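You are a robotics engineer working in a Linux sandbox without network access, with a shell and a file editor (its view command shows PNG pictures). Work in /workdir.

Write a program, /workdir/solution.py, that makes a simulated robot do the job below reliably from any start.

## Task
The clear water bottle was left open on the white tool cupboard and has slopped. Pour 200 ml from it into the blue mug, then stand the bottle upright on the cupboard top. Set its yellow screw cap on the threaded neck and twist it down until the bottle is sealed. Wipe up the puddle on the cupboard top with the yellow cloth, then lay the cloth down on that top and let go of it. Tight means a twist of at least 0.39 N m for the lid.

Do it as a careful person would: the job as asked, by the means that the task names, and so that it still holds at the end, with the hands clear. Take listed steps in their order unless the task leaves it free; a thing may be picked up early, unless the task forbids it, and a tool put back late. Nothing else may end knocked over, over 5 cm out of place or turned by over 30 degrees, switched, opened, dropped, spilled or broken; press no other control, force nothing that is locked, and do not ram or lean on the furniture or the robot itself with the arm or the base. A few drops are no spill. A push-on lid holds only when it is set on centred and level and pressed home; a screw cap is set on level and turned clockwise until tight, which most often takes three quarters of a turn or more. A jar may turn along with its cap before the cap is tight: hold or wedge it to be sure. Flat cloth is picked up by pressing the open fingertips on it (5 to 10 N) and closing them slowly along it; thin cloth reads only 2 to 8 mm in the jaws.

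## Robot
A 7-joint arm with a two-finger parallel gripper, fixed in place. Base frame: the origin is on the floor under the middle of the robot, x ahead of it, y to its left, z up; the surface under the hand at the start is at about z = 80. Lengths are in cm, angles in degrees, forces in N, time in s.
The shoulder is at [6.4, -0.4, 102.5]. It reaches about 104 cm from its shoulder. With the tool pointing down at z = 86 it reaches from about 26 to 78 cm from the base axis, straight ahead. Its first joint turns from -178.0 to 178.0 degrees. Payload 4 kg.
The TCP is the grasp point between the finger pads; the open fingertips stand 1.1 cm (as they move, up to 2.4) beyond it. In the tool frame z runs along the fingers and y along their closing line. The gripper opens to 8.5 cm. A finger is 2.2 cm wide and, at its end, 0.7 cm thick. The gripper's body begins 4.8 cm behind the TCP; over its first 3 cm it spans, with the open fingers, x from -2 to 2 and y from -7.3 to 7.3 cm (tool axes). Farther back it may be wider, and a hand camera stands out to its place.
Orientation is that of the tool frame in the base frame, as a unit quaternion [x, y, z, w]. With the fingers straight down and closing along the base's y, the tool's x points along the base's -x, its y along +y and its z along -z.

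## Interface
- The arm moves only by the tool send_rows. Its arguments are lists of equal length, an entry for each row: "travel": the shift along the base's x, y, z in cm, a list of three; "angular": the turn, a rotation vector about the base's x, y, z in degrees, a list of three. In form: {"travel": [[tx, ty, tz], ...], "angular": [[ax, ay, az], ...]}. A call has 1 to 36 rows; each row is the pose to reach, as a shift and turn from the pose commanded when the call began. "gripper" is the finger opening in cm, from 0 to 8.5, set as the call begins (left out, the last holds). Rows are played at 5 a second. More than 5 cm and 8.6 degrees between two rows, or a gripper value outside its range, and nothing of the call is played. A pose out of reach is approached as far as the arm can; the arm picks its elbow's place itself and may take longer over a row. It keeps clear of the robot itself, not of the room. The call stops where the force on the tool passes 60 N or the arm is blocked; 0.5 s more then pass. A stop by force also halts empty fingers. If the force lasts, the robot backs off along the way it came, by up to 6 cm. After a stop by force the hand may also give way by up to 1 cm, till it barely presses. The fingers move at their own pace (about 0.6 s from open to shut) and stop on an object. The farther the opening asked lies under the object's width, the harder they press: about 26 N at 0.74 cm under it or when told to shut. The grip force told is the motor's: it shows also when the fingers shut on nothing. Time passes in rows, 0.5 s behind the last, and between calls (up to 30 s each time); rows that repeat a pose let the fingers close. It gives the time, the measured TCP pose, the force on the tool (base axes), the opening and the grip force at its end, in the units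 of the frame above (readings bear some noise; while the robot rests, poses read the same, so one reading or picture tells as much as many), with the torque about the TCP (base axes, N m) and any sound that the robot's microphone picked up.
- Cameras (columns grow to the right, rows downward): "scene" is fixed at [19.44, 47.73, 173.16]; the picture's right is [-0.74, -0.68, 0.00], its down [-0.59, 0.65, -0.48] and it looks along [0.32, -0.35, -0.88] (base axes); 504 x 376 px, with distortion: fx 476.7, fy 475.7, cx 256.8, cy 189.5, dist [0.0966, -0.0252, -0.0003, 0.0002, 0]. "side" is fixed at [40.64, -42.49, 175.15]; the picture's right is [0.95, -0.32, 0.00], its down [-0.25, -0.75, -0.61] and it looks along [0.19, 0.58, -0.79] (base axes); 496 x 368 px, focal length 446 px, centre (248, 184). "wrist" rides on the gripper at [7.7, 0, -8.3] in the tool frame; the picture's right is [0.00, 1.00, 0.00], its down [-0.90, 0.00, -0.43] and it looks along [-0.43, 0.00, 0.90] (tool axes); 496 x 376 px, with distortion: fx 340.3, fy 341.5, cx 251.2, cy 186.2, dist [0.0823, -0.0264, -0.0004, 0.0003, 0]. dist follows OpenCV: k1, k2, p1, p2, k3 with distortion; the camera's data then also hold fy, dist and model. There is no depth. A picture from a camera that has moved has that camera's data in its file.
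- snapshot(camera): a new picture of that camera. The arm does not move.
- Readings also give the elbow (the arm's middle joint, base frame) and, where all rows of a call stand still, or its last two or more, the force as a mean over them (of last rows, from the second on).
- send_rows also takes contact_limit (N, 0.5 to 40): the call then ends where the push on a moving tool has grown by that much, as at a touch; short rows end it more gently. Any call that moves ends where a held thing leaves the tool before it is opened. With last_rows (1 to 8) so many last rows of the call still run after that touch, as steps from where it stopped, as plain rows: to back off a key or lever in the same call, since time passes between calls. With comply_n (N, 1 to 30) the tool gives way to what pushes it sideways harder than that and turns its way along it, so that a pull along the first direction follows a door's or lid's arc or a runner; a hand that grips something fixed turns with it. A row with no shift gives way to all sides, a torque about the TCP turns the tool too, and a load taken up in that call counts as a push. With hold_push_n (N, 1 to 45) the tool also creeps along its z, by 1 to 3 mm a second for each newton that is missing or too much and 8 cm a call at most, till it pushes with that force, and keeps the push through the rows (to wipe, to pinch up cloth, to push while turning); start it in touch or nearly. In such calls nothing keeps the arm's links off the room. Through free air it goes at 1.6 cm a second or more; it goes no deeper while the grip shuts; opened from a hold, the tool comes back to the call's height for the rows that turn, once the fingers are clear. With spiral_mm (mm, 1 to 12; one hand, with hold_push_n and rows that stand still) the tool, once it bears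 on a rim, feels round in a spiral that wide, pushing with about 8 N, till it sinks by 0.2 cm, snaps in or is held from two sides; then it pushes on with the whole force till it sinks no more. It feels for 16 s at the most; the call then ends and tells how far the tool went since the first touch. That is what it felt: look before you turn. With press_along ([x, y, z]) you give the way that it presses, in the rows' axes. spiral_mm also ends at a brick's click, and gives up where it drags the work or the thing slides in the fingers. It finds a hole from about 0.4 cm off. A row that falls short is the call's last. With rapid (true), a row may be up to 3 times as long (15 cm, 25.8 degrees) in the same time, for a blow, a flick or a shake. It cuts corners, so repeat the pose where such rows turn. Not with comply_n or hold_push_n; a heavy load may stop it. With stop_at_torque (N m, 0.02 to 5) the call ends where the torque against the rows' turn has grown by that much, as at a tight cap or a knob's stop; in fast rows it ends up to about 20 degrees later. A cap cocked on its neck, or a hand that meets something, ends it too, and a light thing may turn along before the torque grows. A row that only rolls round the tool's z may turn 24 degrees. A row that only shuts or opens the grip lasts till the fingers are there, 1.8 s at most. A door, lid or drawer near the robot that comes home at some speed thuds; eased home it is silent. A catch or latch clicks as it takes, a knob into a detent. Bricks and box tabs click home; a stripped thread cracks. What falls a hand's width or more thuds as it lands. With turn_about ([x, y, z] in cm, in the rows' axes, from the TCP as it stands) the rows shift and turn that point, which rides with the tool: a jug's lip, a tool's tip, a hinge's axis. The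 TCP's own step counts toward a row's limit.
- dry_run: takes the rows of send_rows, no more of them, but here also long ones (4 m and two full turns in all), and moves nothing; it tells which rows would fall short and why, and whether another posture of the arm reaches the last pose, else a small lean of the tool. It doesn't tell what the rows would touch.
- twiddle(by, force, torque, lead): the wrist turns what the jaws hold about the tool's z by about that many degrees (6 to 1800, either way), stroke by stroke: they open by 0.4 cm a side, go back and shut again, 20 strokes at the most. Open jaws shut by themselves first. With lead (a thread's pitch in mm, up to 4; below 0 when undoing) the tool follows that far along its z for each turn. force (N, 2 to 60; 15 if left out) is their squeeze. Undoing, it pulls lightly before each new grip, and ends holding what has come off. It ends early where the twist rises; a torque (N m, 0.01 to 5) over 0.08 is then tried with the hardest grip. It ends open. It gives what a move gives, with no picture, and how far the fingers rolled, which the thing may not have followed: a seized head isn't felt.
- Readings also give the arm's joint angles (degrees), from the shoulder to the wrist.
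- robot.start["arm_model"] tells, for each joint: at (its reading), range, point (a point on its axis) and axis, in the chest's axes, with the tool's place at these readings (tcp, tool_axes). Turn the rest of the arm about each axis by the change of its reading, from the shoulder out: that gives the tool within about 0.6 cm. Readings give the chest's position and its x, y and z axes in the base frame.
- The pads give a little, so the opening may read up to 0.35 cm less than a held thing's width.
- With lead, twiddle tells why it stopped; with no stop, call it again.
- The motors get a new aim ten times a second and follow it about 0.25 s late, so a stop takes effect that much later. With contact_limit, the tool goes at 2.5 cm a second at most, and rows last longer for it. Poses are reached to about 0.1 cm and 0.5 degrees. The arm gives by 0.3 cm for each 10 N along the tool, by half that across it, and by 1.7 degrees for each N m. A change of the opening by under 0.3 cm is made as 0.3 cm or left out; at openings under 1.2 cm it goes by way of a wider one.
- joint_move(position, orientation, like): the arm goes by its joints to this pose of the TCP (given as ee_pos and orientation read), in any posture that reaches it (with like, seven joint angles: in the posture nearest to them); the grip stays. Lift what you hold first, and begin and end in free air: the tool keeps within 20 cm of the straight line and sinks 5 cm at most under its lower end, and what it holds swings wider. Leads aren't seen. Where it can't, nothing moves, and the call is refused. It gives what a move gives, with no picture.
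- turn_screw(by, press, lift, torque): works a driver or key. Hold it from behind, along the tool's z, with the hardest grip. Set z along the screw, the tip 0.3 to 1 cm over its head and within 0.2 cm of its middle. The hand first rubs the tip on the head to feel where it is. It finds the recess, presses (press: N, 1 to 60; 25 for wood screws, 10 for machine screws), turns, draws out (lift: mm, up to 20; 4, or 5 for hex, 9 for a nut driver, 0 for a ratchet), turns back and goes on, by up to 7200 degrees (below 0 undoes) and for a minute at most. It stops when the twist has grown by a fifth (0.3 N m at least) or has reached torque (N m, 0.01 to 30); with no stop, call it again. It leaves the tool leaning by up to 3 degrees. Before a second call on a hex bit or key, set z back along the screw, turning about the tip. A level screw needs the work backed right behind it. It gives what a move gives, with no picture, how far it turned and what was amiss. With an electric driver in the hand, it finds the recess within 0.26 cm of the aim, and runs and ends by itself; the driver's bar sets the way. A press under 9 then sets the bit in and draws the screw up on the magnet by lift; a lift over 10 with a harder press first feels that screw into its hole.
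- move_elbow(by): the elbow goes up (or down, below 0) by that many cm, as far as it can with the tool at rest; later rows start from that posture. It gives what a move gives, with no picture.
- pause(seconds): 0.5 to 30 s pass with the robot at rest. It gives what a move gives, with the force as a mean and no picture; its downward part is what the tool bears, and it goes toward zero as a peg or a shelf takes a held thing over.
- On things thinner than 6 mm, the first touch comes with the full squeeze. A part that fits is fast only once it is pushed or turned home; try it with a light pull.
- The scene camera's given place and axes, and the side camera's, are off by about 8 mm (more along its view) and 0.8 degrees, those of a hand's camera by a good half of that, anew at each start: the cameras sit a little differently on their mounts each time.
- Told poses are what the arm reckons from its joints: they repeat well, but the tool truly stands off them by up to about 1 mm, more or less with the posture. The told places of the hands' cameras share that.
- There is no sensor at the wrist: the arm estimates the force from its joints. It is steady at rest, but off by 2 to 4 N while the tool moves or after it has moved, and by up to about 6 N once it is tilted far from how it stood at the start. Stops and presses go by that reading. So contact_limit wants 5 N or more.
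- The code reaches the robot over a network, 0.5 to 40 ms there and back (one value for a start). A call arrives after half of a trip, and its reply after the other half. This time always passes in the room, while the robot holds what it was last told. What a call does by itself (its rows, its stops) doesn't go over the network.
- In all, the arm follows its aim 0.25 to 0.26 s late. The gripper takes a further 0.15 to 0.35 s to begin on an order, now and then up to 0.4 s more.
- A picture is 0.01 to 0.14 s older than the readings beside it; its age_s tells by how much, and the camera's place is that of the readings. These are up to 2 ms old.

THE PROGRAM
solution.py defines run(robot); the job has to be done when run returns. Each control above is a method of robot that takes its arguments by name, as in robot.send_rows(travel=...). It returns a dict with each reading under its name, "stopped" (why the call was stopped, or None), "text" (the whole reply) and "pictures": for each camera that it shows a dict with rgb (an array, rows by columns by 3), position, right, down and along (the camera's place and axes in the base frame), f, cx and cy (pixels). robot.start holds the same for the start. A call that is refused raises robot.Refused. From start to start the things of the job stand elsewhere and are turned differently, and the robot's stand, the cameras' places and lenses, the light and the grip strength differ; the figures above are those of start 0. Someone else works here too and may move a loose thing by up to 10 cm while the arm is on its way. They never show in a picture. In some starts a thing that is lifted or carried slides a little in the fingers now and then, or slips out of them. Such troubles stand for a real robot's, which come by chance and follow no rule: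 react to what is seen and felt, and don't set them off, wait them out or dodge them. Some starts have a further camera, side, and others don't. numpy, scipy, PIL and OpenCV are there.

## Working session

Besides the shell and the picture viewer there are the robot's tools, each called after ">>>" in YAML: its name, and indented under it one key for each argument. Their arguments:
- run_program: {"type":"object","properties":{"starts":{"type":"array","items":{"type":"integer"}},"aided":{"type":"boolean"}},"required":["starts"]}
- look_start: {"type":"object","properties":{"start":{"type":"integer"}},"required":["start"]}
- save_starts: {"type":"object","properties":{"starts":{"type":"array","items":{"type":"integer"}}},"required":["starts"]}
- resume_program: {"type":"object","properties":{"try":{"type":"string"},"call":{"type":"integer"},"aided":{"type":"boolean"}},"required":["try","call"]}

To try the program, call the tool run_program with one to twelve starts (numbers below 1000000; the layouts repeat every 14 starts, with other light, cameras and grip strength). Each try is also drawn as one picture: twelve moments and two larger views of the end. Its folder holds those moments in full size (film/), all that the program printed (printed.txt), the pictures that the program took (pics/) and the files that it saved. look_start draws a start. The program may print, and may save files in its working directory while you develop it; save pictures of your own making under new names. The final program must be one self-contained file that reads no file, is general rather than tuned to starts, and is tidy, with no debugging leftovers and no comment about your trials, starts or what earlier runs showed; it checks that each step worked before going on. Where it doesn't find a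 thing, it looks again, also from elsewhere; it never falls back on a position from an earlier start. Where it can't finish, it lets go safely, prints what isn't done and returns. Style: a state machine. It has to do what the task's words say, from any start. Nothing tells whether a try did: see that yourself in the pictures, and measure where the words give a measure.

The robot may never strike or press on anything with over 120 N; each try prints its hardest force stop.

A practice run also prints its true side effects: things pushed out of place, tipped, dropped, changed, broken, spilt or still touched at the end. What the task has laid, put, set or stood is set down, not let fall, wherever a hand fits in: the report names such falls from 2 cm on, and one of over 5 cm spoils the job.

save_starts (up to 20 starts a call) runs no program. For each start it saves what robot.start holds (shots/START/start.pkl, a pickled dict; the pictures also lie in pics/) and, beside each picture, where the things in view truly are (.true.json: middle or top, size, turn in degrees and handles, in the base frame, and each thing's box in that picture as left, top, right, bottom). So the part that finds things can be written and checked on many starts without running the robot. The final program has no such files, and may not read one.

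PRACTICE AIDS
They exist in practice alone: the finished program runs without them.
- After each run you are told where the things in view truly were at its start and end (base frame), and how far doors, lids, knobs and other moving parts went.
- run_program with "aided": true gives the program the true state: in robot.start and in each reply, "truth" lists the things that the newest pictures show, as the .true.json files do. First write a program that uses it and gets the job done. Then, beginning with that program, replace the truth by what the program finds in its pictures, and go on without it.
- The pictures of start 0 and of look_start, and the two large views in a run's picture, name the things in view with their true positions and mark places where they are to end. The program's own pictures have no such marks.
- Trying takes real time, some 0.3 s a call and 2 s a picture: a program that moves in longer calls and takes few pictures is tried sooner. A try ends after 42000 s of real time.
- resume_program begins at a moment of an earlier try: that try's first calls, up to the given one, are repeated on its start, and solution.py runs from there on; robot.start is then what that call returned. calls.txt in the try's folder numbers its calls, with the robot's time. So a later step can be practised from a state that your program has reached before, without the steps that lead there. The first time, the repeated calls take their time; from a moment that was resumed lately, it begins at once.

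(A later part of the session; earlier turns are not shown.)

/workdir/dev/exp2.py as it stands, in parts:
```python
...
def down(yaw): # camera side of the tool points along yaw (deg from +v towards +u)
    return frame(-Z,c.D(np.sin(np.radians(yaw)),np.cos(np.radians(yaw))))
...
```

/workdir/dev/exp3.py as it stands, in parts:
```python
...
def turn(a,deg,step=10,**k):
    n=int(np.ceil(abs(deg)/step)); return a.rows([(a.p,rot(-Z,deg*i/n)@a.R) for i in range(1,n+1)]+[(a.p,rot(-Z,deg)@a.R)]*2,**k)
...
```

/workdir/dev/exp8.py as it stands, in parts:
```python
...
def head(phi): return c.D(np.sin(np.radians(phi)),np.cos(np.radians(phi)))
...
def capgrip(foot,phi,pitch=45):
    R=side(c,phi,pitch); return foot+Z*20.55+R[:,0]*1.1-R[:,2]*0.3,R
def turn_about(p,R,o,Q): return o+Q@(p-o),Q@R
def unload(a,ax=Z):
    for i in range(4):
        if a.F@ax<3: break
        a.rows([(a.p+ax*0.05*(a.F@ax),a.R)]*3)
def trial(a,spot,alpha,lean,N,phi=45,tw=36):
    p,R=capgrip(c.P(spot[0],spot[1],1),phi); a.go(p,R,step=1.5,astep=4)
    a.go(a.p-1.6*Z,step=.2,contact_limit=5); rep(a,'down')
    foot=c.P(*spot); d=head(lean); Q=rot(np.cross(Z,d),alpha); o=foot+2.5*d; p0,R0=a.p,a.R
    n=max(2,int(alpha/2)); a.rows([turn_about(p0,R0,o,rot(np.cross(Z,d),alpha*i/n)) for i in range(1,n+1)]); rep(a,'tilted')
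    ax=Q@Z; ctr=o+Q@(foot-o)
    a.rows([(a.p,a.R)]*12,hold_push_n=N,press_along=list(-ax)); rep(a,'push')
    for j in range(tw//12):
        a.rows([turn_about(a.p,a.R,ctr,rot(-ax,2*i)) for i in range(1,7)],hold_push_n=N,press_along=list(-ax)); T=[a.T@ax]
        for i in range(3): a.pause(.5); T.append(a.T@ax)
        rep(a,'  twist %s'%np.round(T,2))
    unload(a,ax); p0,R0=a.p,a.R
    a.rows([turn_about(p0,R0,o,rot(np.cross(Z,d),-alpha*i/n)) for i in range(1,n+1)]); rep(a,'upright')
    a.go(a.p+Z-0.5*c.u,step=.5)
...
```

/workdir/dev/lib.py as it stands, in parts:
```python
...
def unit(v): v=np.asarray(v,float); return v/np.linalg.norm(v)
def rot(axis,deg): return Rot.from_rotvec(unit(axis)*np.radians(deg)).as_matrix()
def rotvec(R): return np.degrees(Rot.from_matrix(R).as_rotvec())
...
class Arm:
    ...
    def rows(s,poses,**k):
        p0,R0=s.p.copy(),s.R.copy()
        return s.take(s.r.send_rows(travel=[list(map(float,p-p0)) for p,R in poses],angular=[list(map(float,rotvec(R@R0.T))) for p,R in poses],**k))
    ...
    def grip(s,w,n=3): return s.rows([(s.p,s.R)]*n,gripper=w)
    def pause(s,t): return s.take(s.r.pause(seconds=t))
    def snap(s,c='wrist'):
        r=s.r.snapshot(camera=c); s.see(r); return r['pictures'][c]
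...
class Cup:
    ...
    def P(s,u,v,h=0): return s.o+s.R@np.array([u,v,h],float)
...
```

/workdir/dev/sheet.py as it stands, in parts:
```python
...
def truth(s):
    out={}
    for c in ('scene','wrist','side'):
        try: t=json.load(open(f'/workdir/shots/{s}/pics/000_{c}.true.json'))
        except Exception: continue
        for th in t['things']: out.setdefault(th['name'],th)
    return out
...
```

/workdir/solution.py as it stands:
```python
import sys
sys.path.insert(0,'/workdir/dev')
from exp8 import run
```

```bash
cd /workdir; cat > dev/exp9.py <<'E'
from lib import *
def run(robot):
    a=Arm(robot); o=[]
    for w in (0,):
        a.grip(w,6); o.append((a.w,a.last['grasp_force']))
    print('GRIP',o)
E
sed -i 's/exp8/exp9/' solution.py
```

```text
(no output)
```

>>> run_program:
  starts: [0,1,2,3,4,5,6,7,8,9,14,28]
  aided: true

```text
start 0: the program ran to its end; ended at 3 s after 1 calls; force stops 0; side effects: none; picture: runs/017_start0/film.png
truly, at the start (base frame, cm): water bottle middle [65.1, 31.9, 90.6], turned 70.0 degrees; mug middle [52.3, 46.0, 84.7], turned -53.0 degrees; tool cupboard top top [64.8, 11.0, 80.0], turned -45.0 degrees; microfibre cloth middle [42.5, 23.0, 80.3], its own corners [[58.9, 22.7, 80.5], [43.4, 38.9, 80.3], [27.0, 23.4, 80.4], [42.4, 7.2, 80.3]], 100% lying open
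truly, at the end (base frame, cm): water bottle middle [65.1, 31.9, 90.6], turned 70.0 degrees; mug middle [52.3, 46.0, 84.7], turned -53.0 degrees; tool cupboard top top [64.8, 11.0, 80.0], turned -45.0 degrees; microfibre cloth middle [42.5, 23.0, 80.3], its own corners [[58.9, 22.7, 80.5], [43.4, 38.9, 80.3], [27.0, 23.4, 80.4], [42.4, 7.2, 80.3]], 100% lying open
GRIP [(0.0, 14.9)]

start 1: the program ran to its end; ended at 2 s after 1 calls; force stops 0; side effects: none; picture: runs/017_start1/film.png
truly, at the start (base frame, cm): water bottle middle [65.7, 32.0, 90.6], turned -65.0 degrees; mug middle [52.6, 42.4, 84.7], turned 0.0 degrees; tool cupboard top top [64.8, 11.0, 80.0], turned -45.0 degrees; microfibre cloth middle [42.5, 23.0, 80.3], its own corners [[58.9, 22.7, 80.5], [43.4, 38.9, 80.3], [27.0, 23.4, 80.4], [42.4, 7.2, 80.3]], 100% lying open; top left parts cabinet drawer middle [72.5, 18.2, 103.4], slid to 0.0 (shut 0.0, open 12.5); middle left parts cabinet drawer middle [72.5, 18.2, 93.7], slid to 0.0 (shut 0.0, open 12.5); lid middle [58.7, 10.6, 80.6], turned 135.0 degrees; top second parts cabinet drawer middle [79.4, 11.3, 103.4], slid to 0.0 (shut 0.0, open 12.5); bottom left parts cabinet drawer middle [72.5, 18.2, 84.0], slid to 0.0 (shut 0.0, open 12.5)
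truly, at the end (base frame, cm): water bottle middle [65.7, 32.0, 90.6], turned -65.0 degrees; mug middle [52.6, 42.4, 84.7], turned 0.0 degrees; tool cupboard top top [64.8, 11.0, 80.0], turned -45.0 degrees; microfibre cloth middle [42.5, 23.0, 80.3], its own corners [[58.9, 22.7, 80.5], [43.4, 38.9, 80.3], [27.0, 23.4, 80.4], [42.4, 7.2, 80.3]], 100% lying open; top left parts cabinet drawer middle [72.5, 18.2, 103.4], slid to 0.0 (shut 0.0, open 12.5); middle left parts cabinet drawer middle [72.5, 18.2, 93.7], slid to 0.0 (shut 0.0, open 12.5); lid middle [58.7, 10.6, 80.6], turned 135.0 degrees; top second parts cabinet drawer middle [79.4, 11.3, 103.4], slid to 0.0 (shut 0.0, open 12.5); bottom left parts cabinet drawer middle [72.5, 18.2, 84.0], slid to 0.0 (shut 0.0, open 12.5)
truly, parts that move: top left parts cabinet drawer slides from 0 (shut) to 125 (open) mm: 0 at the start, 0 to 0 on the way, 0 at the end; middle left parts cabinet drawer slides from 0 (shut) to 125 (open) mm: 0 at the start, 0 to 0 on the way, 0 at the end; top second parts cabinet drawer slides from 0 (shut) to 125 (open) mm: 0 at the start, 0 to 0 on the way, 0 at the end; bottom left parts cabinet drawer slides from 0 (shut) to 125 (open) mm: 0 at the start, 0 to 0 on the way, 0 at the end
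GRIP [(0.0, 26.8)]

start 2: the program ran to its end; ended at 2 s after 1 calls; force stops 0; side effects: none; picture: runs/017_start2/film.png
truly, at the start (base frame, cm): water bottle middle [88.0, 18.0, 90.6], turned 70.0 degrees; mug middle [73.5, 34.3, 84.7], turned -71.0 degrees; tool cupboard top top [86.0, 4.0, 80.0], turned -45.0 degrees; microfibre cloth middle [63.7, 15.9, 80.3], its own corners [[80.1, 15.7, 80.5], [64.6, 31.9, 80.3], [48.2, 16.3, 80.4], [63.6, 0.1, 80.3]], 100% lying open
truly, at the end (base frame, cm): water bottle middle [88.0, 18.0, 90.6], turned 70.0 degrees; mug middle [73.5, 34.3, 84.7], turned -71.0 degrees; tool cupboard top top [86.0, 4.0, 80.0], turned -45.0 degrees; microfibre cloth middle [63.7, 15.9, 80.3], its own corners [[80.1, 15.7, 80.5], [64.6, 31.9, 80.3], [48.2, 16.3, 80.4], [63.6, 0.1, 80.3]], 100% lying open
GRIP [(0.0, 25.4)]

start 3: the program ran to its end; ended at 2 s after 1 calls; force stops 0; side effects: none; picture: runs/017_start3/film.png
truly, at the start (base frame, cm): water bottle middle [60.6, 31.2, 90.6], turned -95.0 degrees; mug middle [47.4, 46.4, 84.7], turned -9.0 degrees; tool cupboard top top [61.2, 14.6, 80.0], turned -45.0 degrees; microfibre cloth middle [39.0, 26.5, 80.3], its own corners [[55.3, 26.3, 80.5], [39.9, 42.5, 80.3], [23.4, 26.9, 80.4], [38.9, 10.7, 80.3]], 100% lying open; top left parts cabinet drawer middle [69.0, 21.7, 103.4], slid to 0.0 (shut 0.0, open 12.5); top second parts cabinet drawer middle [75.9, 14.8, 103.4], slid to 0.0 (shut 0.0, open 12.5); lid middle [55.2, 14.1, 80.6], turned 135.0 degrees; nut middle [68.2, 19.2, 91.3], turned -110.0 degrees; middle left parts cabinet drawer middle [69.0, 21.7, 93.7], slid to 0.0 (shut 0.0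, open 12.5)
truly, at the end (base frame, cm): water bottle middle [60.6, 31.2, 90.6], turned -95.0 degrees; mug middle [47.4, 46.4, 84.7], turned -9.0 degrees; tool cupboard top top [61.2, 14.6, 80.0], turned -45.0 degrees; microfibre cloth middle [39.0, 26.5, 80.3], its own corners [[55.3, 26.3, 80.5], [39.9, 42.5, 80.3], [23.4, 26.9, 80.4], [38.9, 10.7, 80.3]], 100% lying open; top left parts cabinet drawer middle [69.0, 21.7, 103.4], slid to 0.0 (shut 0.0, open 12.5); top second parts cabinet drawer middle [75.9, 14.8, 103.4], slid to 0.0 (shut 0.0, open 12.5); lid middle [55.2, 14.1, 80.6], turned 135.0 degrees; nut middle [68.2, 19.2, 91.3], turned -110.0 degrees; middle left parts cabinet drawer middle [69.0, 21.7, 93.7], slid to 0.0 (shut 0.0, open 12.5)
truly, parts that move: top left parts cabinet drawer slides from 0 (shut) to 125 (open) mm: 0 at the start, 0 to 0 on the way, 0 at the end; top second parts cabinet drawer slides from 0 (shut) to 125 (open) mm: 0 at the start, 0 to 0 on the way, 0 at the end; middle left parts cabinet drawer slides from 0 (shut) to 125 (open) mm: 0 at the start, 0 to 0 on the way, 0 at the end
GRIP [(0.0, 34.7)]

start 4: the program ran to its end; ended at 3 s after 1 calls; force stops 0; side effects: none; picture: runs/017_start4/film.png
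truly, at the start (base frame, cm): water bottle middle [57.6, 32.0, 90.6], turned 70.0 degrees; mug middle [44.0, 38.8, 84.7], turned 140.0 degrees; tool cupboard top top [61.2, 7.5, 80.0], turned -45.0 degrees; microfibre cloth middle [39.0, 19.4, 80.3], its own corners [[55.3, 19.2, 80.5], [39.9, 35.4, 80.3], [23.4, 19.9, 80.4], [38.9, 3.7, 80.3]], 100% lying open; top left parts cabinet drawer middle [69.0, 14.6, 103.4], slid to 0.0 (shut 0.0, open 12.5); middle left parts cabinet drawer middle [69.0, 14.6, 93.7], slid to 0.0 (shut 0.0, open 12.5); nut middle [68.2, 12.1, 91.3], turned -110.0 degrees; lid middle [55.2, 7.1, 80.6], turned 135.0 degrees; top second parts cabinet drawer middle [75.9, 7.8, 103.4], slid to 0.0 (shut 0.0, open 12.5); bottom left parts cabinet drawer middle [69.0, 14.6, 84.0], slid to 0.0 (shut 0.0, open 12.5)
truly, at the end (base frame, cm): water bottle middle [57.6, 32.0, 90.6], turned 70.0 degrees; mug middle [44.0, 38.8, 84.7], turned 140.0 degrees; tool cupboard top top [61.2, 7.5, 80.0], turned -45.0 degrees; microfibre cloth middle [39.0, 19.4, 80.3], its own corners [[55.3, 19.2, 80.5], [39.9, 35.4, 80.3], [23.4, 19.9, 80.4], [38.9, 3.7, 80.3]], 100% lying open; top left parts cabinet drawer middle [69.0, 14.6, 103.4], slid to 0.0 (shut 0.0, open 12.5); middle left parts cabinet drawer middle [69.0, 14.6, 93.7], slid to 0.0 (shut 0.0, open 12.5); nut middle [68.2, 12.1, 91.3], turned -110.0 degrees; lid middle [55.2, 7.1, 80.6], turned 135.0 degrees; top second parts cabinet drawer middle [75.9, 7.8, 103.4], slid to 0.0 (shut 0.0, open 12.5); bottom left parts cabinet drawer middle [69.0, 14.6, 84.0], slid to 0.0 (shut 0.0, open 12.5)
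truly, parts that move: top left parts cabinet drawer slides from 0 (shut) to 125 (open) mm: 0 at the start, 0 to 0 on the way, 0 at the end; middle left parts cabinet drawer slides from 0 (shut) to 125 (open) mm: 0 at the start, 0 to 0 on the way, 0 at the end; top second parts cabinet drawer slides from 0 (shut) to 125 (open) mm: 0 at the start, 0 to 0 on the way, 0 at the end; bottom left parts cabinet drawer slides from 0 (shut) to 125 (open) mm: 0 at the start, 0 to 0 on the way, 0 at the end
GRIP [(0.0, 21.6)]

start 5: the program ran to its end; ended at 3 s after 1 calls; force stops 0; side effects: none; picture: runs/017_start5/film.png
truly, at the start (base frame, cm): water bottle middle [59.0, 33.6, 90.6], turned 63.0 degrees; mug middle [51.3, 46.3, 84.7], turned -18.0 degrees; tool cupboard top top [64.8, 11.0, 80.0], turned -45.0 degrees; microfibre cloth middle [42.5, 23.0, 80.3], its own corners [[58.9, 22.7, 80.5], [43.4, 38.9, 80.3], [27.0, 23.4, 80.4], [42.4, 7.2, 80.3]], 100% lying open
truly, at the end (base frame, cm): water bottle middle [59.0, 33.6, 90.6], turned 63.0 degrees; mug middle [51.3, 46.3, 84.7], turned -18.0 degrees; tool cupboard top top [64.8, 11.0, 80.0], turned -45.0 degrees; microfibre cloth middle [42.5, 23.0, 80.3], its own corners [[58.9, 22.7, 80.5], [43.4, 38.9, 80.3], [27.0, 23.4, 80.4], [42.4, 7.2, 80.3]], 100% lying open
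GRIP [(0.0, 25.3)]

start 6: the program ran to its end; ended at 2 s after 1 calls; force stops 0; side effects: none; picture: runs/017_start6/film.png
truly, at the start (base frame, cm): water bottle middle [61.9, 21.5, 90.6], turned 62.0 degrees; mug middle [53.3, 30.9, 84.7], turned -69.0 degrees; tool cupboard top top [64.8, 4.0, 80.0], turned -45.0 degrees; microfibre cloth middle [42.5, 15.9, 80.3], its own corners [[58.9, 15.7, 80.5], [43.4, 31.9, 80.3], [27.0, 16.3, 80.4], [42.4, 0.1, 80.3]], 100% lying open; top left parts cabinet drawer middle [72.5, 11.1, 103.4], slid to 0.0 (shut 0.0, open 12.5); top second parts cabinet drawer middle [79.4, 4.2, 103.4], slid to 0.0 (shut 0.0, open 12.5); lid middle [58.7, 3.5, 80.6], turned 135.0 degrees; nut middle [71.7, 8.6, 91.3], turned -110.0 degrees; middle left parts cabinet drawer middle [72.5, 11.1, 93.7], slid to 0.0 (shut 0.0, open 12.5); middle second parts cabinet drawer middle [79.4, 4.2, 93.7], slid to 0.0 (shut 0.0, open 12.5)
truly, at the end (base frame, cm): water bottle middle [61.9, 21.5, 90.6], turned 62.0 degrees; mug middle [53.3, 30.9, 84.7], turned -69.0 degrees; tool cupboard top top [64.8, 4.0, 80.0], turned -45.0 degrees; microfibre cloth middle [42.5, 15.9, 80.3], its own corners [[58.9, 15.7, 80.5], [43.4, 31.9, 80.3], [27.0, 16.3, 80.4], [42.4, 0.1, 80.3]], 100% lying open; top left parts cabinet drawer middle [72.5, 11.1, 103.4], slid to 0.0 (shut 0.0, open 12.5); top second parts cabinet drawer middle [79.4, 4.2, 103.4], slid to 0.0 (shut 0.0, open 12.5); lid middle [58.7, 3.5, 80.6], turned 135.0 degrees; middle left parts cabinet drawer middle [72.5, 11.1, 93.7], slid to 0.0 (shut 0.0, open 12.5); middle second parts cabinet drawer middle [79.4, 4.2, 93.7], slid to 0.0 (shut 0.0, open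 12.5)
truly, parts that move: top left parts cabinet drawer slides from 0 (shut) to 125 (open) mm: 0 at the start, 0 to 0 on the way, 0 at the end; top second parts cabinet drawer slides from 0 (shut) to 125 (open) mm: 0 at the start, 0 to 0 on the way, 0 at the end; middle left parts cabinet drawer slides from 0 (shut) to 125 (open) mm: 0 at the start, 0 to 0 on the way, 0 at the end; middle second parts cabinet drawer slides from 0 (shut) to 125 (open) mm: 0 at the start, 0 to 0 on the way, 0 at the end
GRIP [(0.0, 28.3)]

start 7: the program ran to its end; ended at 3 s after 1 calls; force stops 0; side effects: none; picture: runs/017_start7/film.png
truly, at the start (base frame, cm): water bottle middle [63.5, 32.7, 90.6], turned -74.0 degrees; mug middle [47.7, 44.2, 84.7], turned 158.0 degrees; tool cupboard top top [61.2, 14.6, 80.0], turned -45.0 degrees; microfibre cloth middle [39.0, 26.5, 80.3], its own corners [[55.3, 26.3, 80.5], [39.9, 42.5, 80.3], [23.4, 26.9, 80.4], [38.9, 10.7, 80.3]], 100% lying open
truly, at the end (base frame, cm): water bottle middle [63.5, 32.7, 90.6], turned -74.0 degrees; mug middle [47.7, 44.2, 84.7], turned 158.0 degrees; tool cupboard top top [61.2, 14.6, 80.0], turned -45.0 degrees; microfibre cloth middle [39.0, 26.5, 80.3], its own corners [[55.3, 26.3, 80.5], [39.9, 42.5, 80.3], [23.4, 26.9, 80.4], [38.9, 10.7, 80.3]], 100% lying open
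GRIP [(0.0, 21.5)]

start 8: the program ran to its end; ended at 3 s after 1 calls; force stops 0; side effects: none; picture: runs/017_start8/film.png
truly, at the start (base frame, cm): water bottle middle [53.9, 62.9, 90.6], turned 49.0 degrees; mug middle [29.5, 62.6, 84.7], turned 140.0 degrees; tool cupboard top top [63.0, 48.6, 80.0], turned 0.0 degrees; microfibre cloth middle [38.8, 41.3, 80.3], its own corners [[50.6, 52.7, 80.5], [28.2, 53.2, 80.3], [27.5, 30.6, 80.4], [49.9, 30.1, 80.3]], 100% lying open
truly, at the end (base frame, cm): water bottle middle [53.9, 62.9, 90.6], turned 49.0 degrees; mug middle [29.5, 62.6, 84.7], turned 140.0 degrees; tool cupboard top top [63.0, 48.6, 80.0], turned 0.0 degrees; microfibre cloth middle [38.8, 41.3, 80.3], its own corners [[50.6, 52.7, 80.5], [28.2, 53.2, 80.3], [27.5, 30.6, 80.4], [49.9, 30.1, 80.3]], 100% lying open
GRIP [(0.0, 33.4)]

start 9: the program ran to its end; ended at 3 s after 1 calls; force stops 0; side effects: none; picture: runs/017_start9/film.png
truly, at the start (base frame, cm): water bottle middle [68.8, 23.1, 90.6], turned 165.0 degrees; mug middle [55.4, 35.4, 84.7], turned 131.0 degrees; tool cupboard top top [68.3, 7.5, 80.0], turned -45.0 degrees; microfibre cloth middle [46.0, 19.4, 80.3], its own corners [[62.4, 19.2, 80.5], [46.9, 35.4, 80.3], [30.5, 19.9, 80.4], [46.0, 3.7, 80.3]], 100% lying open; top left parts cabinet drawer middle [76.1, 14.6, 103.4], slid to 0.0 (shut 0.0, open 12.5); lid middle [62.2, 7.1, 80.6], turned 135.0 degrees
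truly, at the end (base frame, cm): water bottle middle [68.8, 23.1, 90.6], turned 165.0 degrees; mug middle [55.4, 35.4, 84.7], turned 131.0 degrees; tool cupboard top top [68.3, 7.5, 80.0], turned -45.0 degrees; microfibre cloth middle [46.0, 19.4, 80.3], its own corners [[62.4, 19.2, 80.5], [46.9, 35.4, 80.3], [30.5, 19.9, 80.4], [46.0, 3.7, 80.3]], 100% lying open; top left parts cabinet drawer middle [76.1, 14.6, 103.4], slid to 0.0 (shut 0.0, open 12.5); lid middle [62.2, 7.1, 80.6], turned 135.0 degrees
truly, parts that move: top left parts cabinet drawer slides from 0 (shut) to 125 (open) mm: 0 at the start, 0 to 0 on the way, 0 at the end
GRIP [(0.0, 28.8)]

start 14: the program ran to its end; ended at 3 s after 1 calls; force stops 0; side effects: none; picture: runs/017_start14/film.png
truly, at the start (base frame, cm): water bottle middle [65.1, 31.9, 90.6], turned 70.0 degrees; mug middle [52.3, 46.0, 84.7], turned -53.0 degrees; tool cupboard top top [64.8, 11.0, 80.0], turned -45.0 degrees; microfibre cloth middle [42.5, 23.0, 80.3], its own corners [[58.9, 22.7, 80.5], [43.4, 38.9, 80.3], [27.0, 23.4, 80.4], [42.4, 7.2, 80.3]], 100% lying open
truly, at the end (base frame, cm): water bottle middle [65.1, 31.9, 90.6], turned 70.0 degrees; mug middle [52.3, 46.0, 84.7], turned -53.0 degrees; tool cupboard top top [64.8, 11.0, 80.0], turned -45.0 degrees; microfibre cloth middle [42.5, 23.0, 80.3], its own corners [[58.9, 22.7, 80.5], [43.4, 38.9, 80.3], [27.0, 23.4, 80.4], [42.4, 7.2, 80.3]], 100% lying open
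GRIP [(0.0, 25.0)]

start 28: the program ran to its end; ended at 3 s after 1 calls; force stops 0; side effects: none; picture: runs/017_start28/film.png
truly, at the start (base frame, cm): water bottle middle [65.1, 31.9, 90.6], turned 70.0 degrees; mug middle [52.3, 46.0, 84.7], turned -53.0 degrees; tool cupboard top top [64.8, 11.0, 80.0], turned -45.0 degrees; microfibre cloth middle [42.5, 23.0, 80.3], its own corners [[58.9, 22.7, 80.5], [43.4, 38.9, 80.3], [27.0, 23.4, 80.4], [42.4, 7.2, 80.3]], 100% lying open
truly, at the end (base frame, cm): water bottle middle [65.1, 31.9, 90.6], turned 70.0 degrees; mug middle [52.3, 46.0, 84.7], turned -53.0 degrees; tool cupboard top top [64.8, 11.0, 80.0], turned -45.0 degrees; microfibre cloth middle [42.5, 23.0, 80.3], its own corners [[58.9, 22.7, 80.5], [43.4, 38.9, 80.3], [27.0, 23.4, 80.4], [42.4, 7.2, 80.3]], 100% lying open
GRIP [(0.0, 24.2)]
```

```bash
cd /workdir; cat > dev/exp10.py <<'E'
from exp8 import *
def rep(a,tag):
    a.snap(); t=a.truth; l,b=t['lid'],t['water bottle']
    print(tag,'F',np.round(c.R.T@a.F,1),'Tz',a.T[2],'w',a.w,'| lid',l['yaw'],c.L(l['centre'])[:2],'bot',b['yaw'],c.L(b['centre'])[:2],b['tilt'],'rel',(b['yaw']-l['yaw']+66)%360,(a.last['stopped'] or '')[:60],a.last.get('sound',''))
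def run(robot):
    a=Arm(robot); unload(a)
    a.grip(4.6,3); a.go(a.p+5*Z)
    p,R=capgrip(np.r_[58.6,30.1,80],40); jgo(a,p-6*R[:,2],R); a.go(p,step=1.5); a.grip(0,5); a.go(a.p+Z,step=.5)
    p,R=capgrip(c.P(-8.1,8,0.6),40); a.go(p,R,step=1.5,astep=4); a.go(a.p-1.2*Z,step=.2,contact_limit=5); rep(a,'down')
    a.grip(4.4,3); a.go(a.p+3*Z); a.grip(2.3,4); rep(a,'over')
    K=np.array(a.truth['lid']['centre']); K[2]=101.7; p=K-2.35*R[:,2]+1.1*R[:,0]
    a.go(p+.5*Z,R); rep(a,'base'); a.go(p-.5*Z,step=.15,contact_limit=6); rep(a,'touch %.2f'%(a.p-p)[2])
    a.rows([(a.p,a.R)]*20,hold_push_n=45,press_along=[0,0,-1]); rep(a,'push')
    for j in range(7):
        K=a.p+2.35*a.R[:,2]-1.1*a.R[:,0]; sh=c.u*(0.12 if j>1 else 0)
        a.rows([(lambda q:(q[0]+sh*min(1,i/2),q[1]))(turn_about(a.p,a.R,K,rot(-Z,1.5*i))) for i in range(1,6)],hold_push_n=45,press_along=[0,0,-1]); rep(a,' twist')
    T=[a.T[2]]
    for i in range(5): a.pause(1.5); T.append(a.T[2])
    print(T); unload(a); a.go(a.p+2*Z); rep(a,'off'); a.snap('scene')
E
sed -i 's/exp9/exp10/' solution.py
```

```text
(no output)
```

>>> resume_program:
  try: "010_start0"
  call: 69
  aided: true

```text
start 0: the program ran to its end; ended at 172 s after 46 calls; force stops 0; side effects: none; picture: runs/018_start0/film.png
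truly, at the start (base frame, cm): water bottle middle [65.1, 31.9, 90.6], turned 70.0 degrees; mug middle [52.3, 46.0, 84.7], turned -53.0 degrees; tool cupboard top top [64.8, 11.0, 80.0], turned -45.0 degrees; microfibre cloth middle [42.5, 23.0, 80.3], its own corners [[58.9, 22.7, 80.5], [43.4, 38.9, 80.3], [27.0, 23.4, 80.4], [42.4, 7.2, 80.3]], 100% lying open
truly, at the end (base frame, cm): water bottle middle [65.3, 24.5, 90.6], turned 18.0 degrees; mug middle [52.3, 46.0, 84.7], turned -53.0 degrees; tool cupboard top top [64.8, 11.0, 80.0], turned -45.0 degrees; microfibre cloth middle [42.5, 23.0, 80.3], its own corners [[58.9, 22.7, 80.5], [43.4, 38.9, 80.3], [27.0, 23.4, 80.4], [42.4, 7.2, 80.3]], 100% lying open; lid middle [65.3, 24.5, 101.0], turned -162.0 degrees; top left parts cabinet drawer middle [72.5, 18.2, 103.4], slid to 0.0 (shut 0.0, open 12.5); middle left parts cabinet drawer middle [72.5, 18.2, 93.7], slid to 0.0 (shut 0.0, open 12.5); top second parts cabinet drawer middle [79.4, 11.3, 103.4], slid to 0.0 (shut 0.0, open 12.5); middle second parts cabinet drawer middle [79.4, 11.3, 93.7], slid to 0.0 (shut 0.0, open 12.5); bottom left parts cabinet drawer middle [72.5, 18.2, 84.0], slid to 0.0 (shut 0.0, open 12.5); top third parts cabinet drawer middle [86.2, 4.4, 103.4], slid to 0.0 (shut 0.0, open 12.5); bottom second parts cabinet drawer middle [79.4, 11.3, 84.0], slid to 0.0 (shut 0.0, open 12.5); middle third parts cabinet drawer middle [86.2, 4.4, 93.7], slid to 0.0 (shut 0.0, open 12.5); angle bracket middle [86.3, 4.5, 93.9], turned -135.0 degrees; bottom third parts cabinet drawer middle [86.2, 4.4, 84.0], slid to 0.0 (shut 0.0, open 12.5); top right parts cabinet drawer middle [93.1, -2.4, 103.4], slid to 0.0 (shut 0.0, open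 12.5)
truly, parts that move: top left parts cabinet drawer slides from 0 (shut) to 125 (open) mm: 0 at the start, 0 to 0 on the way, 0 at the end; middle left parts cabinet drawer slides from 0 (shut) to 125 (open) mm: 0 at the start, 0 to 0 on the way, 0 at the end; bottom left parts cabinet drawer slides from 0 (shut) to 125 (open) mm: 0 at the start, 0 to 0 on the way, 0 at the end; top second parts cabinet drawer slides from 0 (shut) to 125 (open) mm: 0 at the start, 0 to 0 on the way, 0 at the end; middle second parts cabinet drawer slides from 0 (shut) to 125 (open) mm: 0 at the start, 0 to 0 on the way, 0 at the end; bottom second parts cabinet drawer slides from 0 (shut) to 125 (open) mm: 0 at the start, 0 to 0 on the way, 0 at the end; top third parts cabinet drawer slides from 0 (shut) to 125 (open) mm: 0 at the start, 0 to 0 on the way, 0 at the end; middle third parts cabinet drawer slides from 0 (shut) to 125 (open) mm: 0 at the start, 0 to 0 on the way, 0 at the end
j t 125.9 p [ 54.89  29.79 105.81] F [2.  0.9 0. ] T [0.12 0.33 0.15] w 4.56 0.0 q [ 44.9  15.8  -1.  103.2  52.5  36.1 -77.6] None 
STOPPED stopped in row 4: the force on the tool changed by as much as was asked; the commanded pose now lies on the row's line, as far along as the tool got
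down F [-0.8  0.7 -3.7] Tz 0.13 w 3.12 | lid -110.0 [-8.63  8.06] bot 67.0 [-8.7   8.13] 1 rel 243.0 stopped in row 4: the force on the tool changed by as much a 
over F [-2.4  1.9 -0.5] Tz -0.34 w 2.33 | lid -110.0 [-8.77  8.34] bot 67.0 [-8.77  8.34] 0 rel 243.0  
base F [-0.1  1.6 -2.3] Tz -0.01 w 2.33 | lid -110.0 [-8.77  8.34] bot 67.0 [-8.77  8.34] 0 rel 243.0  
STOPPED stopped in row 7: the force on the tool changed by as much as was asked; the commanded pose now lies on the row's line, as far along as the tool got
touch 0.00 F [-0.1  1.6 -0.6] Tz -0.04 w 2.33 | lid -109.0 [-8.77  8.34] bot 67.0 [-8.77  8.34] 0 rel 242.0 stopped in row 7: the force on the tool changed by as much a 
push F [ 0.3 -2.6 37.7] Tz -0.06 w 2.23 | lid -110.0 [-8.7   8.98] bot 67.0 [-8.77  8.63] 2 rel 243.0  
 twist F [ 0.9 -3.3 45.1] Tz 0.25 w 2.23 | lid -117.0 [-8.84  8.98] bot 62.0 [-8.84  8.7 ] 2 rel 245.0  
 twist F [ 0.5 -4.3 47.3] Tz 0.28 w 2.23 | lid -124.0 [-8.91  9.05] bot 55.0 [-9.05  8.77] 2 rel 245.0  
 twist F [-3.4 -2.8 45.1] Tz 0.13 w 2.23 | lid -132.0 [-8.98  9.12] bot 48.0 [-9.12  8.98] 2 rel 246.0  
 twist F [-3.  -0.8 46.1] Tz 0.24 w 2.23 | lid -139.0 [-8.84  9.26] bot 41.0 [-9.12  9.12] 2 rel 246.0  
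 twist F [-3.9  0.1 45.6] Tz 0.25 w 2.23 | lid -146.0 [-8.63  9.33] bot 34.0 [-9.05  9.33] 2 rel 246.0  
 twist F [-4.   1.4 45.1] Tz 0.22 w 2.23 | lid -154.0 [-8.41  9.4 ] bot 26.0 [-8.91  9.48] 3 rel 246.0  
 twist F [-3.1  0.6 47.7] Tz 0.38 w 2.23 | lid -161.0 [-8.13  9.4 ] bot 19.0 [-8.7   9.69] 3 rel 246.0  
[np.float64(0.38), np.float64(0.36), np.float64(0.34), np.float64(0.31), np.float64(0.28), np.float64(0.28)]
off F [-1.6  0.8 -3. ] Tz 0.07 w 2.35 | lid -162.0 [-9.19  9.9 ] bot 18.0 [-9.19  9.9 ] 0 rel 246.0
```

```bash
cd /workdir; cat > dev/corner.py <<'E'
from lib import *
t=np.linspace(0,2*np.pi,360)
S=np.vstack([np.c_[r*np.cos(t),r*np.sin(t),0*t+z] for r,z in((2.5,0),(3.05,.9),(3.05,13.7))])
def solve(al,lean,mt,mw):
    d=np.array([np.sin(np.radians(lean)),np.cos(np.radians(lean)),0]); Q=rot(np.cross(Z,d),al); ax=Q@Z; P=S@Q.T; cap=ax*21
    W=[]
    for n,mu in((Z,mt),(np.array([-1,0,0.]),mw),(np.array([0,-1,0.]),mw)):
        p=P[np.argmin(P@n)]; v=np.cross(-ax,p); v-=n*(v@n); f=n-mu*unit(v); W.append(np.r_[f,np.cross(p-cap,f)])
    W=np.array(W).T; A=np.vstack([ax@W[:3],Q[:,0]@W[3:],Q[:,1]@W[3:]]); N=np.linalg.solve(A,[1,0,0])
    return N,ax@W[3:]@N
for mt,mw in((.3,.3),(.3,.55),(.38,.38)):
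    print(mt,mw)
    for al in (10,20,30,40,50):
        print(al,*['%d: %s %.2f |'%(l,*solve(al,l,mt,mw)) for l in(-170,-155,-135,-115)])
E
python3 dev/corner.py
```

```text
0.3 0.3
10 -170: [0.99 0.29 0.09] 1.09 | -155: [0.99 0.31 0.01] 1.04 | -135: [ 0.99  0.29 -0.09] 0.93 | -115: [ 0.99  0.24 -0.18] 0.80 |
20 -170: [0.95 0.25 0.28] 1.18 | -155: [0.95 0.32 0.2 ] 1.19 | -135: [0.95 0.38 0.08] 1.12 | -115: [ 0.95  0.38 -0.05] 1.01 |
30 -170: [0.87 0.21 0.46] 1.26 | -155: [0.87 0.33 0.39] 1.30 | -135: [0.87 0.45 0.25] 1.29 | -115: [0.86 0.52 0.09] 1.20 |
40 -170: [0.78 0.16 0.61] 1.19 | -155: [0.78 0.33 0.53] 1.28 | -135: [0.76 0.51 0.41] 1.39 | -115: [0.76 0.61 0.22] 1.23 |
50 -170: [0.66 0.1  0.75] 1.13 | -155: [0.67 0.32 0.68] 1.30 | -135: [0.65 0.55 0.52] 1.29 | -115: [0.61 0.71 0.35] 1.30 |
0.3 0.55
10 -170: [0.98 0.24 0.14] 1.37 | -155: [0.98 0.27 0.07] 1.31 | -135: [ 0.98  0.28 -0.02] 1.17 | -115: [ 0.98  0.25 -0.12] 0.97 |
20 -170: [0.95 0.17 0.3 ] 1.49 | -155: [0.95 0.25 0.24] 1.53 | -135: [0.94 0.32 0.14] 1.48 | -115: [0.94 0.35 0.03] 1.35 |
30 -170: [0.88 0.1  0.46] 1.58 | -155: [0.89 0.22 0.41] 1.71 | -135: [0.88 0.36 0.31] 1.78 | -115: [0.88 0.45 0.18] 1.71 |
40 -170: [0.82 0.03 0.58] 1.46 | -155: [0.83 0.2  0.54] 1.69 | -135: [0.79 0.4  0.46] 2.01 | -115: [0.79 0.52 0.32] 1.85 |
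50 -170: [ 0.74 -0.05  0.71] 1.43 | -155: [0.75 0.18 0.67] 1.78 | -135: [0.71 0.44 0.57] 1.91 | -115: [0.66 0.61 0.45] 2.09 |
0.38 0.38
10 -170: [0.98 0.35 0.13] 1.48 | -155: [0.98 0.37 0.03] 1.40 | -135: [ 0.98  0.36 -0.1 ] 1.24 | -115: [ 0.98  0.31 -0.21] 1.04 |
20 -170: [0.94 0.3  0.3 ] 1.57 | -155: [0.94 0.37 0.21] 1.57 | -135: [0.93 0.43 0.07] 1.46 | -115: [ 0.93  0.43 -0.07] 1.30 |
30 -170: [0.86 0.23 0.48] 1.63 | -155: [0.86 0.36 0.39] 1.68 | -135: [0.86 0.48 0.25] 1.66 | -115: [0.85 0.54 0.08] 1.53 |
40 -170: [0.78 0.17 0.61] 1.52 | -155: [0.78 0.34 0.53] 1.64 | -135: [0.75 0.53 0.41] 1.77 | -115: [0.75 0.62 0.22] 1.56 |
50 -170: [0.66 0.09 0.74] 1.43 | -155: [0.67 0.32 0.67] 1.65 | -135: [0.64 0.56 0.52] 1.64 | -115: [0.61 0.71 0.35] 1.65 |
```

```bash
cd /workdir; cat > dev/exp11.py <<'E'
from exp8 import *
def rep(a,tag):
    a.snap(); t=a.truth; l,b=t['lid'],t['water bottle']
    print(tag,'F',np.round(c.R.T@a.F,1),'Tt %.2f'%(-a.T@a.R[:,2]),'w',a.w,'| cap in tool',np.round(a.R.T@(l['centre']-a.p),1),'bot',np.round(c.L(b['centre']),1),b['tilt'],'rel',(b['yaw']-l['yaw']+66)%360,(a.last['stopped'] or '')[:40],a.last.get('sound',''))
def run(robot):
    a=Arm(robot); unload(a); unload(a)
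    a.grip(4.4,3); turn(a,-70,20); a.go(np.r_[58.6,30.1,102.95],down(-145),astep=8); a.grip(0,5); rep(a,'grip')
    d=head(-135); o=np.r_[58.6,30.1,80]+2.5*d; n=np.cross(Z,d); p0,R0=a.p,a.R
    a.rows([turn_about(p0,R0,o,rot(n,2.5*i)) for i in range(1,17)]); rep(a,'tilted'); print(a.q); pt=a.p
    a.go(a.p-d*17,step=.5,contact_limit=12); rep(a,'slid %.1f'%np.linalg.norm(a.p-pt)); print(a.q)
    for N in (18,24):
        a.rows([(a.p,a.R)]*12,hold_push_n=N); rep(a,'push')
        for j in range(2):
            a.rows([(a.p,rot(a.R[:,2],2*i)@a.R) for i in range(1,7)],hold_push_n=N); T=[-a.T@a.R[:,2]]
            for i in range(2): a.pause(2); T.append(-a.T@a.R[:,2])
            rep(a,'  twist %s'%np.round(T,2))
    a.snap('scene'); unload(a,-a.R[:,2]); a.go(pt,step=.7); rep(a,'back'); p0,R0=a.p,a.R
    a.rows([turn_about(p0,R0,o,rot(n,-2.5*i)) for i in range(1,17)]); rep(a,'upright'); a.grip(4.6,4); rep(a,'open')
E
sed -i 's/exp10/exp11/' solution.py
```

```text
(no output)
```

>>> resume_program:
  try: "010_start0"
  call: 69
  aided: true

```text
start 0: the program ran to its end; ended at 180 s after 40 calls; force stops 0; side effects: water bottle/cap is still touched; picture: runs/019_start0/film.png
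truly, at the start (base frame, cm): water bottle middle [65.1, 31.9, 90.6], turned 70.0 degrees; mug middle [52.3, 46.0, 84.7], turned -53.0 degrees; tool cupboard top top [64.8, 11.0, 80.0], turned -45.0 degrees; microfibre cloth middle [42.5, 23.0, 80.3], its own corners [[58.9, 22.7, 80.5], [43.4, 38.9, 80.3], [27.0, 23.4, 80.4], [42.4, 7.2, 80.3]], 100% lying open
truly, at the end (base frame, cm): water bottle middle [57.8, 27.8, 90.9], turned 46.0 degrees; mug middle [52.3, 46.0, 84.7], turned -53.0 degrees; tool cupboard top top [64.8, 11.0, 80.0], turned -45.0 degrees; microfibre cloth middle [42.5, 23.0, 80.3], its own corners [[58.9, 22.7, 80.5], [43.4, 38.9, 80.3], [27.0, 23.4, 80.4], [42.4, 7.2, 80.3]], 100% lying open; lid middle [58.6, 28.9, 101.1], turned -142.0 degrees; top left parts cabinet drawer middle [72.5, 18.2, 103.4], slid to 0.0 (shut 0.0, open 12.5); middle left parts cabinet drawer middle [72.5, 18.2, 93.7], slid to 0.0 (shut 0.0, open 12.5); bottom left parts cabinet drawer middle [72.5, 18.2, 84.0], slid to 0.0 (shut 0.0, open 12.5); top second parts cabinet drawer middle [79.4, 11.3, 103.4], slid to 0.0 (shut 0.0, open 12.5); middle second parts cabinet drawer middle [79.4, 11.3, 93.7], slid to 0.0 (shut 0.0, open 12.5); bottom second parts cabinet drawer middle [79.4, 11.3, 84.0], slid to 0.0 (shut 0.0, open 12.5); top third parts cabinet drawer middle [86.2, 4.4, 103.4], slid to 0.0 (shut 0.0, open 12.5); middle third parts cabinet drawer middle [86.2, 4.4, 93.7], slid to 0.0 (shut 0.0, open 12.5); angle bracket middle [86.3, 4.5, 93.9], turned -135.0 degrees; bottom third parts cabinet drawer middle [86.2, 4.4, 84.0], slid to 0.0 (shut 0.0, open 12.5)
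truly, parts that move: top left parts cabinet drawer slides from 0 (shut) to 125 (open) mm: 0 at the start, 0 to 0 on the way, 0 at the end; middle left parts cabinet drawer slides from 0 (shut) to 125 (open) mm: 0 at the start, 0 to 0 on the way, 0 at the end; bottom left parts cabinet drawer slides from 0 (shut) to 125 (open) mm: 0 at the start, 0 to 0 on the way, 0 at the end; top second parts cabinet drawer slides from 0 (shut) to 125 (open) mm: 0 at the start, 0 to 0 on the way, 0 at the end; middle second parts cabinet drawer slides from 0 (shut) to 125 (open) mm: 0 at the start, 0 to 0 on the way, 0 at the end; bottom second parts cabinet drawer slides from 0 (shut) to 125 (open) mm: 0 at the start, 0 to 0 on the way, 0 at the end; top third parts cabinet drawer slides from 0 (shut) to 125 (open) mm: 0 at the start, 0 to 0 on the way, 0 at the end; middle third parts cabinet drawer slides from 0 (shut) to 125 (open) mm: 0 at the start, 0 to 0 on the way, 0 at the end
grip F [ 0.8  0.1 -0.4] Tt -0.05 w 3.17 | cap in tool [-0.   0.1  1.9] bot [-18.    9.2  10.7] 0 rel 242.0  
tilted F [-1.   1.1  2.9] Tt 0.02 w 3.17 | cap in tool [ 0.1 -0.   1.9] bot [-23.2   3.8   9.9] 40 rel 244.0  
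[ 26.9  20.  -42.3 114.2  67.5  54.9  80.4]
STOPPED stopped in row 32: the force on the tool changed by as much as was asked; the commanded pose now lies on the row's line, as far along as the tool got
slid 15.0 F [-0.6 -0.3  0.8] Tt 0.03 w 3.17 | cap in tool [0.  0.1 1.9] bot [-12.6  14.1  10. ] 39 rel 243.0 stopped in row 32: the force on the tool 
[ 18.1  30.7 -37.6  96.5  69.   50.7  98.8]
push F [-6.5 -9.1 11.8] Tt 0.09 w 3.17 | cap in tool [0.1 0.1 1.9] bot [-12.6  14.4  10. ] 38 rel 242.0  
  twist [0.5  0.44 0.39] F [-7.4 -6.4 15.2] Tt 0.39 w 3.17 | cap in tool [ 0.  -0.   1.8] bot [-12.6  14.4  10.1] 38 rel 250.0  
  twist [0.18 0.13 0.13] F [-6.2 -7.8 13.7] Tt 0.13 w 3.17 | cap in tool [ 0.  -0.   1.8] bot [-12.5  14.4  10.1] 38 rel 253.0  
push F [ -8.7 -11.5  18.5] Tt 0.07 w 3.17 | cap in tool [0.1 0.  1.8] bot [-12.6  14.4  10.1] 37 rel 252.0  
  twist [0.42 0.34 0.3 ] F [-9.1 -8.  18.4] Tt 0.30 w 3.24 | cap in tool [-0.1 -0.   1.7] bot [-12.6  14.6  10.1] 37 rel 254.0  
  twist [0.39 0.31 0.27] F [-8.2 -8.2 19.5] Tt 0.27 w 3.19 | cap in tool [-0.3  0.   1.6] bot [-12.4  14.6  10.1] 36 rel 254.0  
back F [1.4 3.1 0.9] Tt -0.07 w 3.19 | cap in tool [-0.3 -0.   1.6] bot [-22.5   2.8   9.9] 39 rel 253.0  
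upright F [-0.8  2.8 -1.3] Tt -0.06 w 3.19 | cap in tool [-0.3  0.1  1.5] bot [-17.1   8.2  11. ] 4 rel 254.0  
open F [-0.4  1.7 -1. ] Tt -0.03 w 4.63 | cap in tool [-0.6 -0.6  1.7] bot [-16.8   6.9  10.9] 7 rel 254.0
```

```bash
cd /workdir; cat > dev/exp12.py <<'E'
from exp11 import *
def run(robot):
    a=Arm(robot); unload(a); unload(a)
    a.grip(4.4,3); turn(a,-70,20); a.go(np.r_[58.6,30.1,102.95],down(-145),astep=8); a.grip(0,5); rep(a,'grip')
    d=head(-135); o=np.r_[58.6,30.1,80]+2.5*d; n=np.cross(Z,d); p0,R0=a.p,a.R
    a.rows([turn_about(p0,R0,o,rot(n,2.5*i)) for i in range(1,17)]); pt=a.p
    a.go(a.p-d*17,step=.5,contact_limit=12)
    a.rows([(a.p,a.R)]*12,hold_push_n=18); rep(a,'push'); R1=a.R; b0=a.truth['water bottle']['yaw']; l0=a.truth['lid']['yaw']
    for j in range(24):
        a.rows([(a.p,rot(a.R[:,2],0.8*i)@a.R) for i in range(1,3)],hold_push_n=18); T=-a.T@a.R[:,2]
        s='%.1f T %.2f N %.1f w %.2f'%(rotvec(a.R@R1.T)@a.R[:,2],T,-a.F@a.R[:,2],a.w)
        if j%2: a.snap(); s+=' lid %d bot %d %s'%(a.truth['lid']['yaw']-l0,a.truth['water bottle']['yaw']-b0,np.round(a.R.T@(a.truth['lid']['centre']-a.p),1))
        print(s)
    T=[]
    for i in range(8): a.pause(2); T.append(-a.T@a.R[:,2])
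    print(np.round(T,2))
    unload(a,-a.R[:,2]); a.go(pt,step=.7); p0,R0=a.p,a.R
    a.rows([turn_about(p0,R0,o,rot(n,-2.5*i)) for i in range(1,17)]); rep(a,'upright'); a.grip(4.6,4); a.go(a.p+4*Z); a.pause(2); rep(a,'open')
E
sed -i 's/exp11/exp12/' solution.py
```

```text
(no output)
```

>>> resume_program:
  try: "010_start0"
  call: 69
  aided: true

```text
start 0: the program ran to its end; ended at 195 s after 64 calls; force stops 0; side effects: none; picture: runs/020_start0/film.png
truly, at the start (base frame, cm): water bottle middle [65.1, 31.9, 90.6], turned 70.0 degrees; mug middle [52.3, 46.0, 84.7], turned -53.0 degrees; tool cupboard top top [64.8, 11.0, 80.0], turned -45.0 degrees; microfibre cloth middle [42.5, 23.0, 80.3], its own corners [[58.9, 22.7, 80.5], [43.4, 38.9, 80.3], [27.0, 23.4, 80.4], [42.4, 7.2, 80.3]], 100% lying open
truly, at the end (base frame, cm): water bottle middle [58.4, 29.2, 90.6], turned 39.0 degrees; mug middle [52.3, 46.0, 84.7], turned -53.0 degrees; tool cupboard top top [64.8, 11.0, 80.0], turned -45.0 degrees; microfibre cloth middle [42.5, 23.0, 80.3], its own corners [[58.9, 22.7, 80.5], [43.4, 38.9, 80.3], [27.0, 23.4, 80.4], [42.4, 7.2, 80.3]], 100% lying open; lid middle [58.4, 29.2, 101.0], turned -148.0 degrees; top left parts cabinet drawer middle [72.5, 18.2, 103.4], slid to 0.0 (shut 0.0, open 12.5); middle left parts cabinet drawer middle [72.5, 18.2, 93.7], slid to 0.0 (shut 0.0, open 12.5); top second parts cabinet drawer middle [79.4, 11.3, 103.4], slid to 0.0 (shut 0.0, open 12.5); bottom left parts cabinet drawer middle [72.5, 18.2, 84.0], slid to 0.0 (shut 0.0, open 12.5); middle second parts cabinet drawer middle [79.4, 11.3, 93.7], slid to 0.0 (shut 0.0, open 12.5); bottom second parts cabinet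 drawer middle [79.4, 11.3, 84.0], slid to 0.0 (shut 0.0, open 12.5); top third parts cabinet drawer middle [86.2, 4.4, 103.4], slid to 0.0 (shut 0.0, open 12.5); middle third parts cabinet drawer middle [86.2, 4.4, 93.7], slid to 0.0 (shut 0.0, open 12.5); angle bracket middle [86.3, 4.5, 93.9], turned -135.0 degrees; bottom third parts cabinet drawer middle [86.2, 4.4, 84.0], slid to 0.0 (shut 0.0, open 12.5)
truly, parts that move: top left parts cabinet drawer slides from 0 (shut) to 125 (open) mm: 0 at the start, 0 to 0 on the way, 0 at the end; middle left parts cabinet drawer slides from 0 (shut) to 125 (open) mm: 0 at the start, 0 to 0 on the way, 0 at the end; bottom left parts cabinet drawer slides from 0 (shut) to 125 (open) mm: 0 at the start, 0 to 0 on the way, 0 at the end; top second parts cabinet drawer slides from 0 (shut) to 125 (open) mm: 0 at the start, 0 to 0 on the way, 0 at the end; middle second parts cabinet drawer slides from 0 (shut) to 125 (open) mm: 0 at the start, 0 to 0 on the way, 0 at the end; bottom second parts cabinet drawer slides from 0 (shut) to 125 (open) mm: 0 at the start, 0 to 0 on the way, 0 at the end; top third parts cabinet drawer slides from 0 (shut) to 125 (open) mm: 0 at the start, 0 to 0 on the way, 0 at the end; middle third parts cabinet drawer slides from 0 (shut) to 125 (open) mm: 0 at the start, 0 to 0 on the way, 0 at the end
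grip F [ 0.8  0.1 -0.4] Tt -0.05 w 3.17 | cap in tool [-0.   0.1  1.9] bot [-18.    9.2  10.7] 0 rel 242.0  
STOPPED stopped in row 33: the force on the tool changed by as much as was asked; the commanded pose now lies on the row's line, as far along as the tool got
push F [-6.7 -8.5 12.6] Tt 0.07 w 3.17 | cap in tool [0.1 0.  1.9] bot [-12.5  14.4  10.1] 37 rel 243.0  
1.2 T 0.20 N 16.2 w 3.17
2.8 T 0.25 N 18.2 w 3.17 lid -2 bot 0 [ 0.  -0.   1.9]
4.4 T 0.28 N 18.3 w 3.17
5.8 T 0.29 N 19.0 w 3.17 lid -5 bot -1 [ 0.  -0.   1.8]
7.4 T 0.33 N 17.5 w 3.17
8.9 T 0.31 N 17.1 w 3.17 lid -7 bot -2 [ 0.  -0.   1.8]
10.5 T 0.36 N 18.4 w 3.17
12.4 T 0.34 N 17.5 w 3.17 lid -10 bot -4 [0.1 0.  1.8]
13.8 T 0.43 N 16.9 w 3.17
15.3 T 0.36 N 18.1 w 3.17 lid -13 bot -5 [0.  0.  1.9]
17.2 T 0.35 N 17.9 w 3.17
18.4 T 0.34 N 18.6 w 3.17 lid -16 bot -7 [-0.  -0.   1.9]
20.3 T 0.20 N 17.9 w 3.17
21.8 T 0.19 N 19.0 w 3.17 lid -19 bot -10 [0.  0.  1.8]
23.5 T 0.17 N 18.4 w 3.17
25.4 T 0.12 N 16.2 w 3.17 lid -22 bot -13 [0.  0.  1.9]
26.8 T 0.25 N 19.0 w 3.17
27.8 T 0.30 N 17.9 w 3.17 lid -24 bot -15 [0.  0.  1.9]
29.4 T 0.36 N 17.5 w 3.17
31.1 T 0.32 N 15.8 w 3.17 lid -28 bot -17 [0.  0.  1.9]
32.8 T 0.30 N 18.5 w 3.17
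34.4 T 0.31 N 17.2 w 3.17 lid -31 bot -20 [ 0.1 -0.   1.8]
36.2 T 0.35 N 15.8 w 3.17
37.9 T 0.32 N 20.0 w 3.17 lid -34 bot -23 [ 0.1 -0.   1.8]
[0.28 0.25 0.23 0.22 0.21 0.18 0.19 0.16]
upright F [-0.4 -0.4 -2.7] Tt 0.08 w 3.17 | cap in tool [-0.   0.1  1.8] bot [-17.7   8.8  10.9] 3 rel 253.0  
open F [ 0.9  1.4 -2.1] Tt -0.03 w 4.56 | cap in tool [-0.3 -0.9  6. ] bot [-17.4   8.3  10.6] 0 rel 253.0
```

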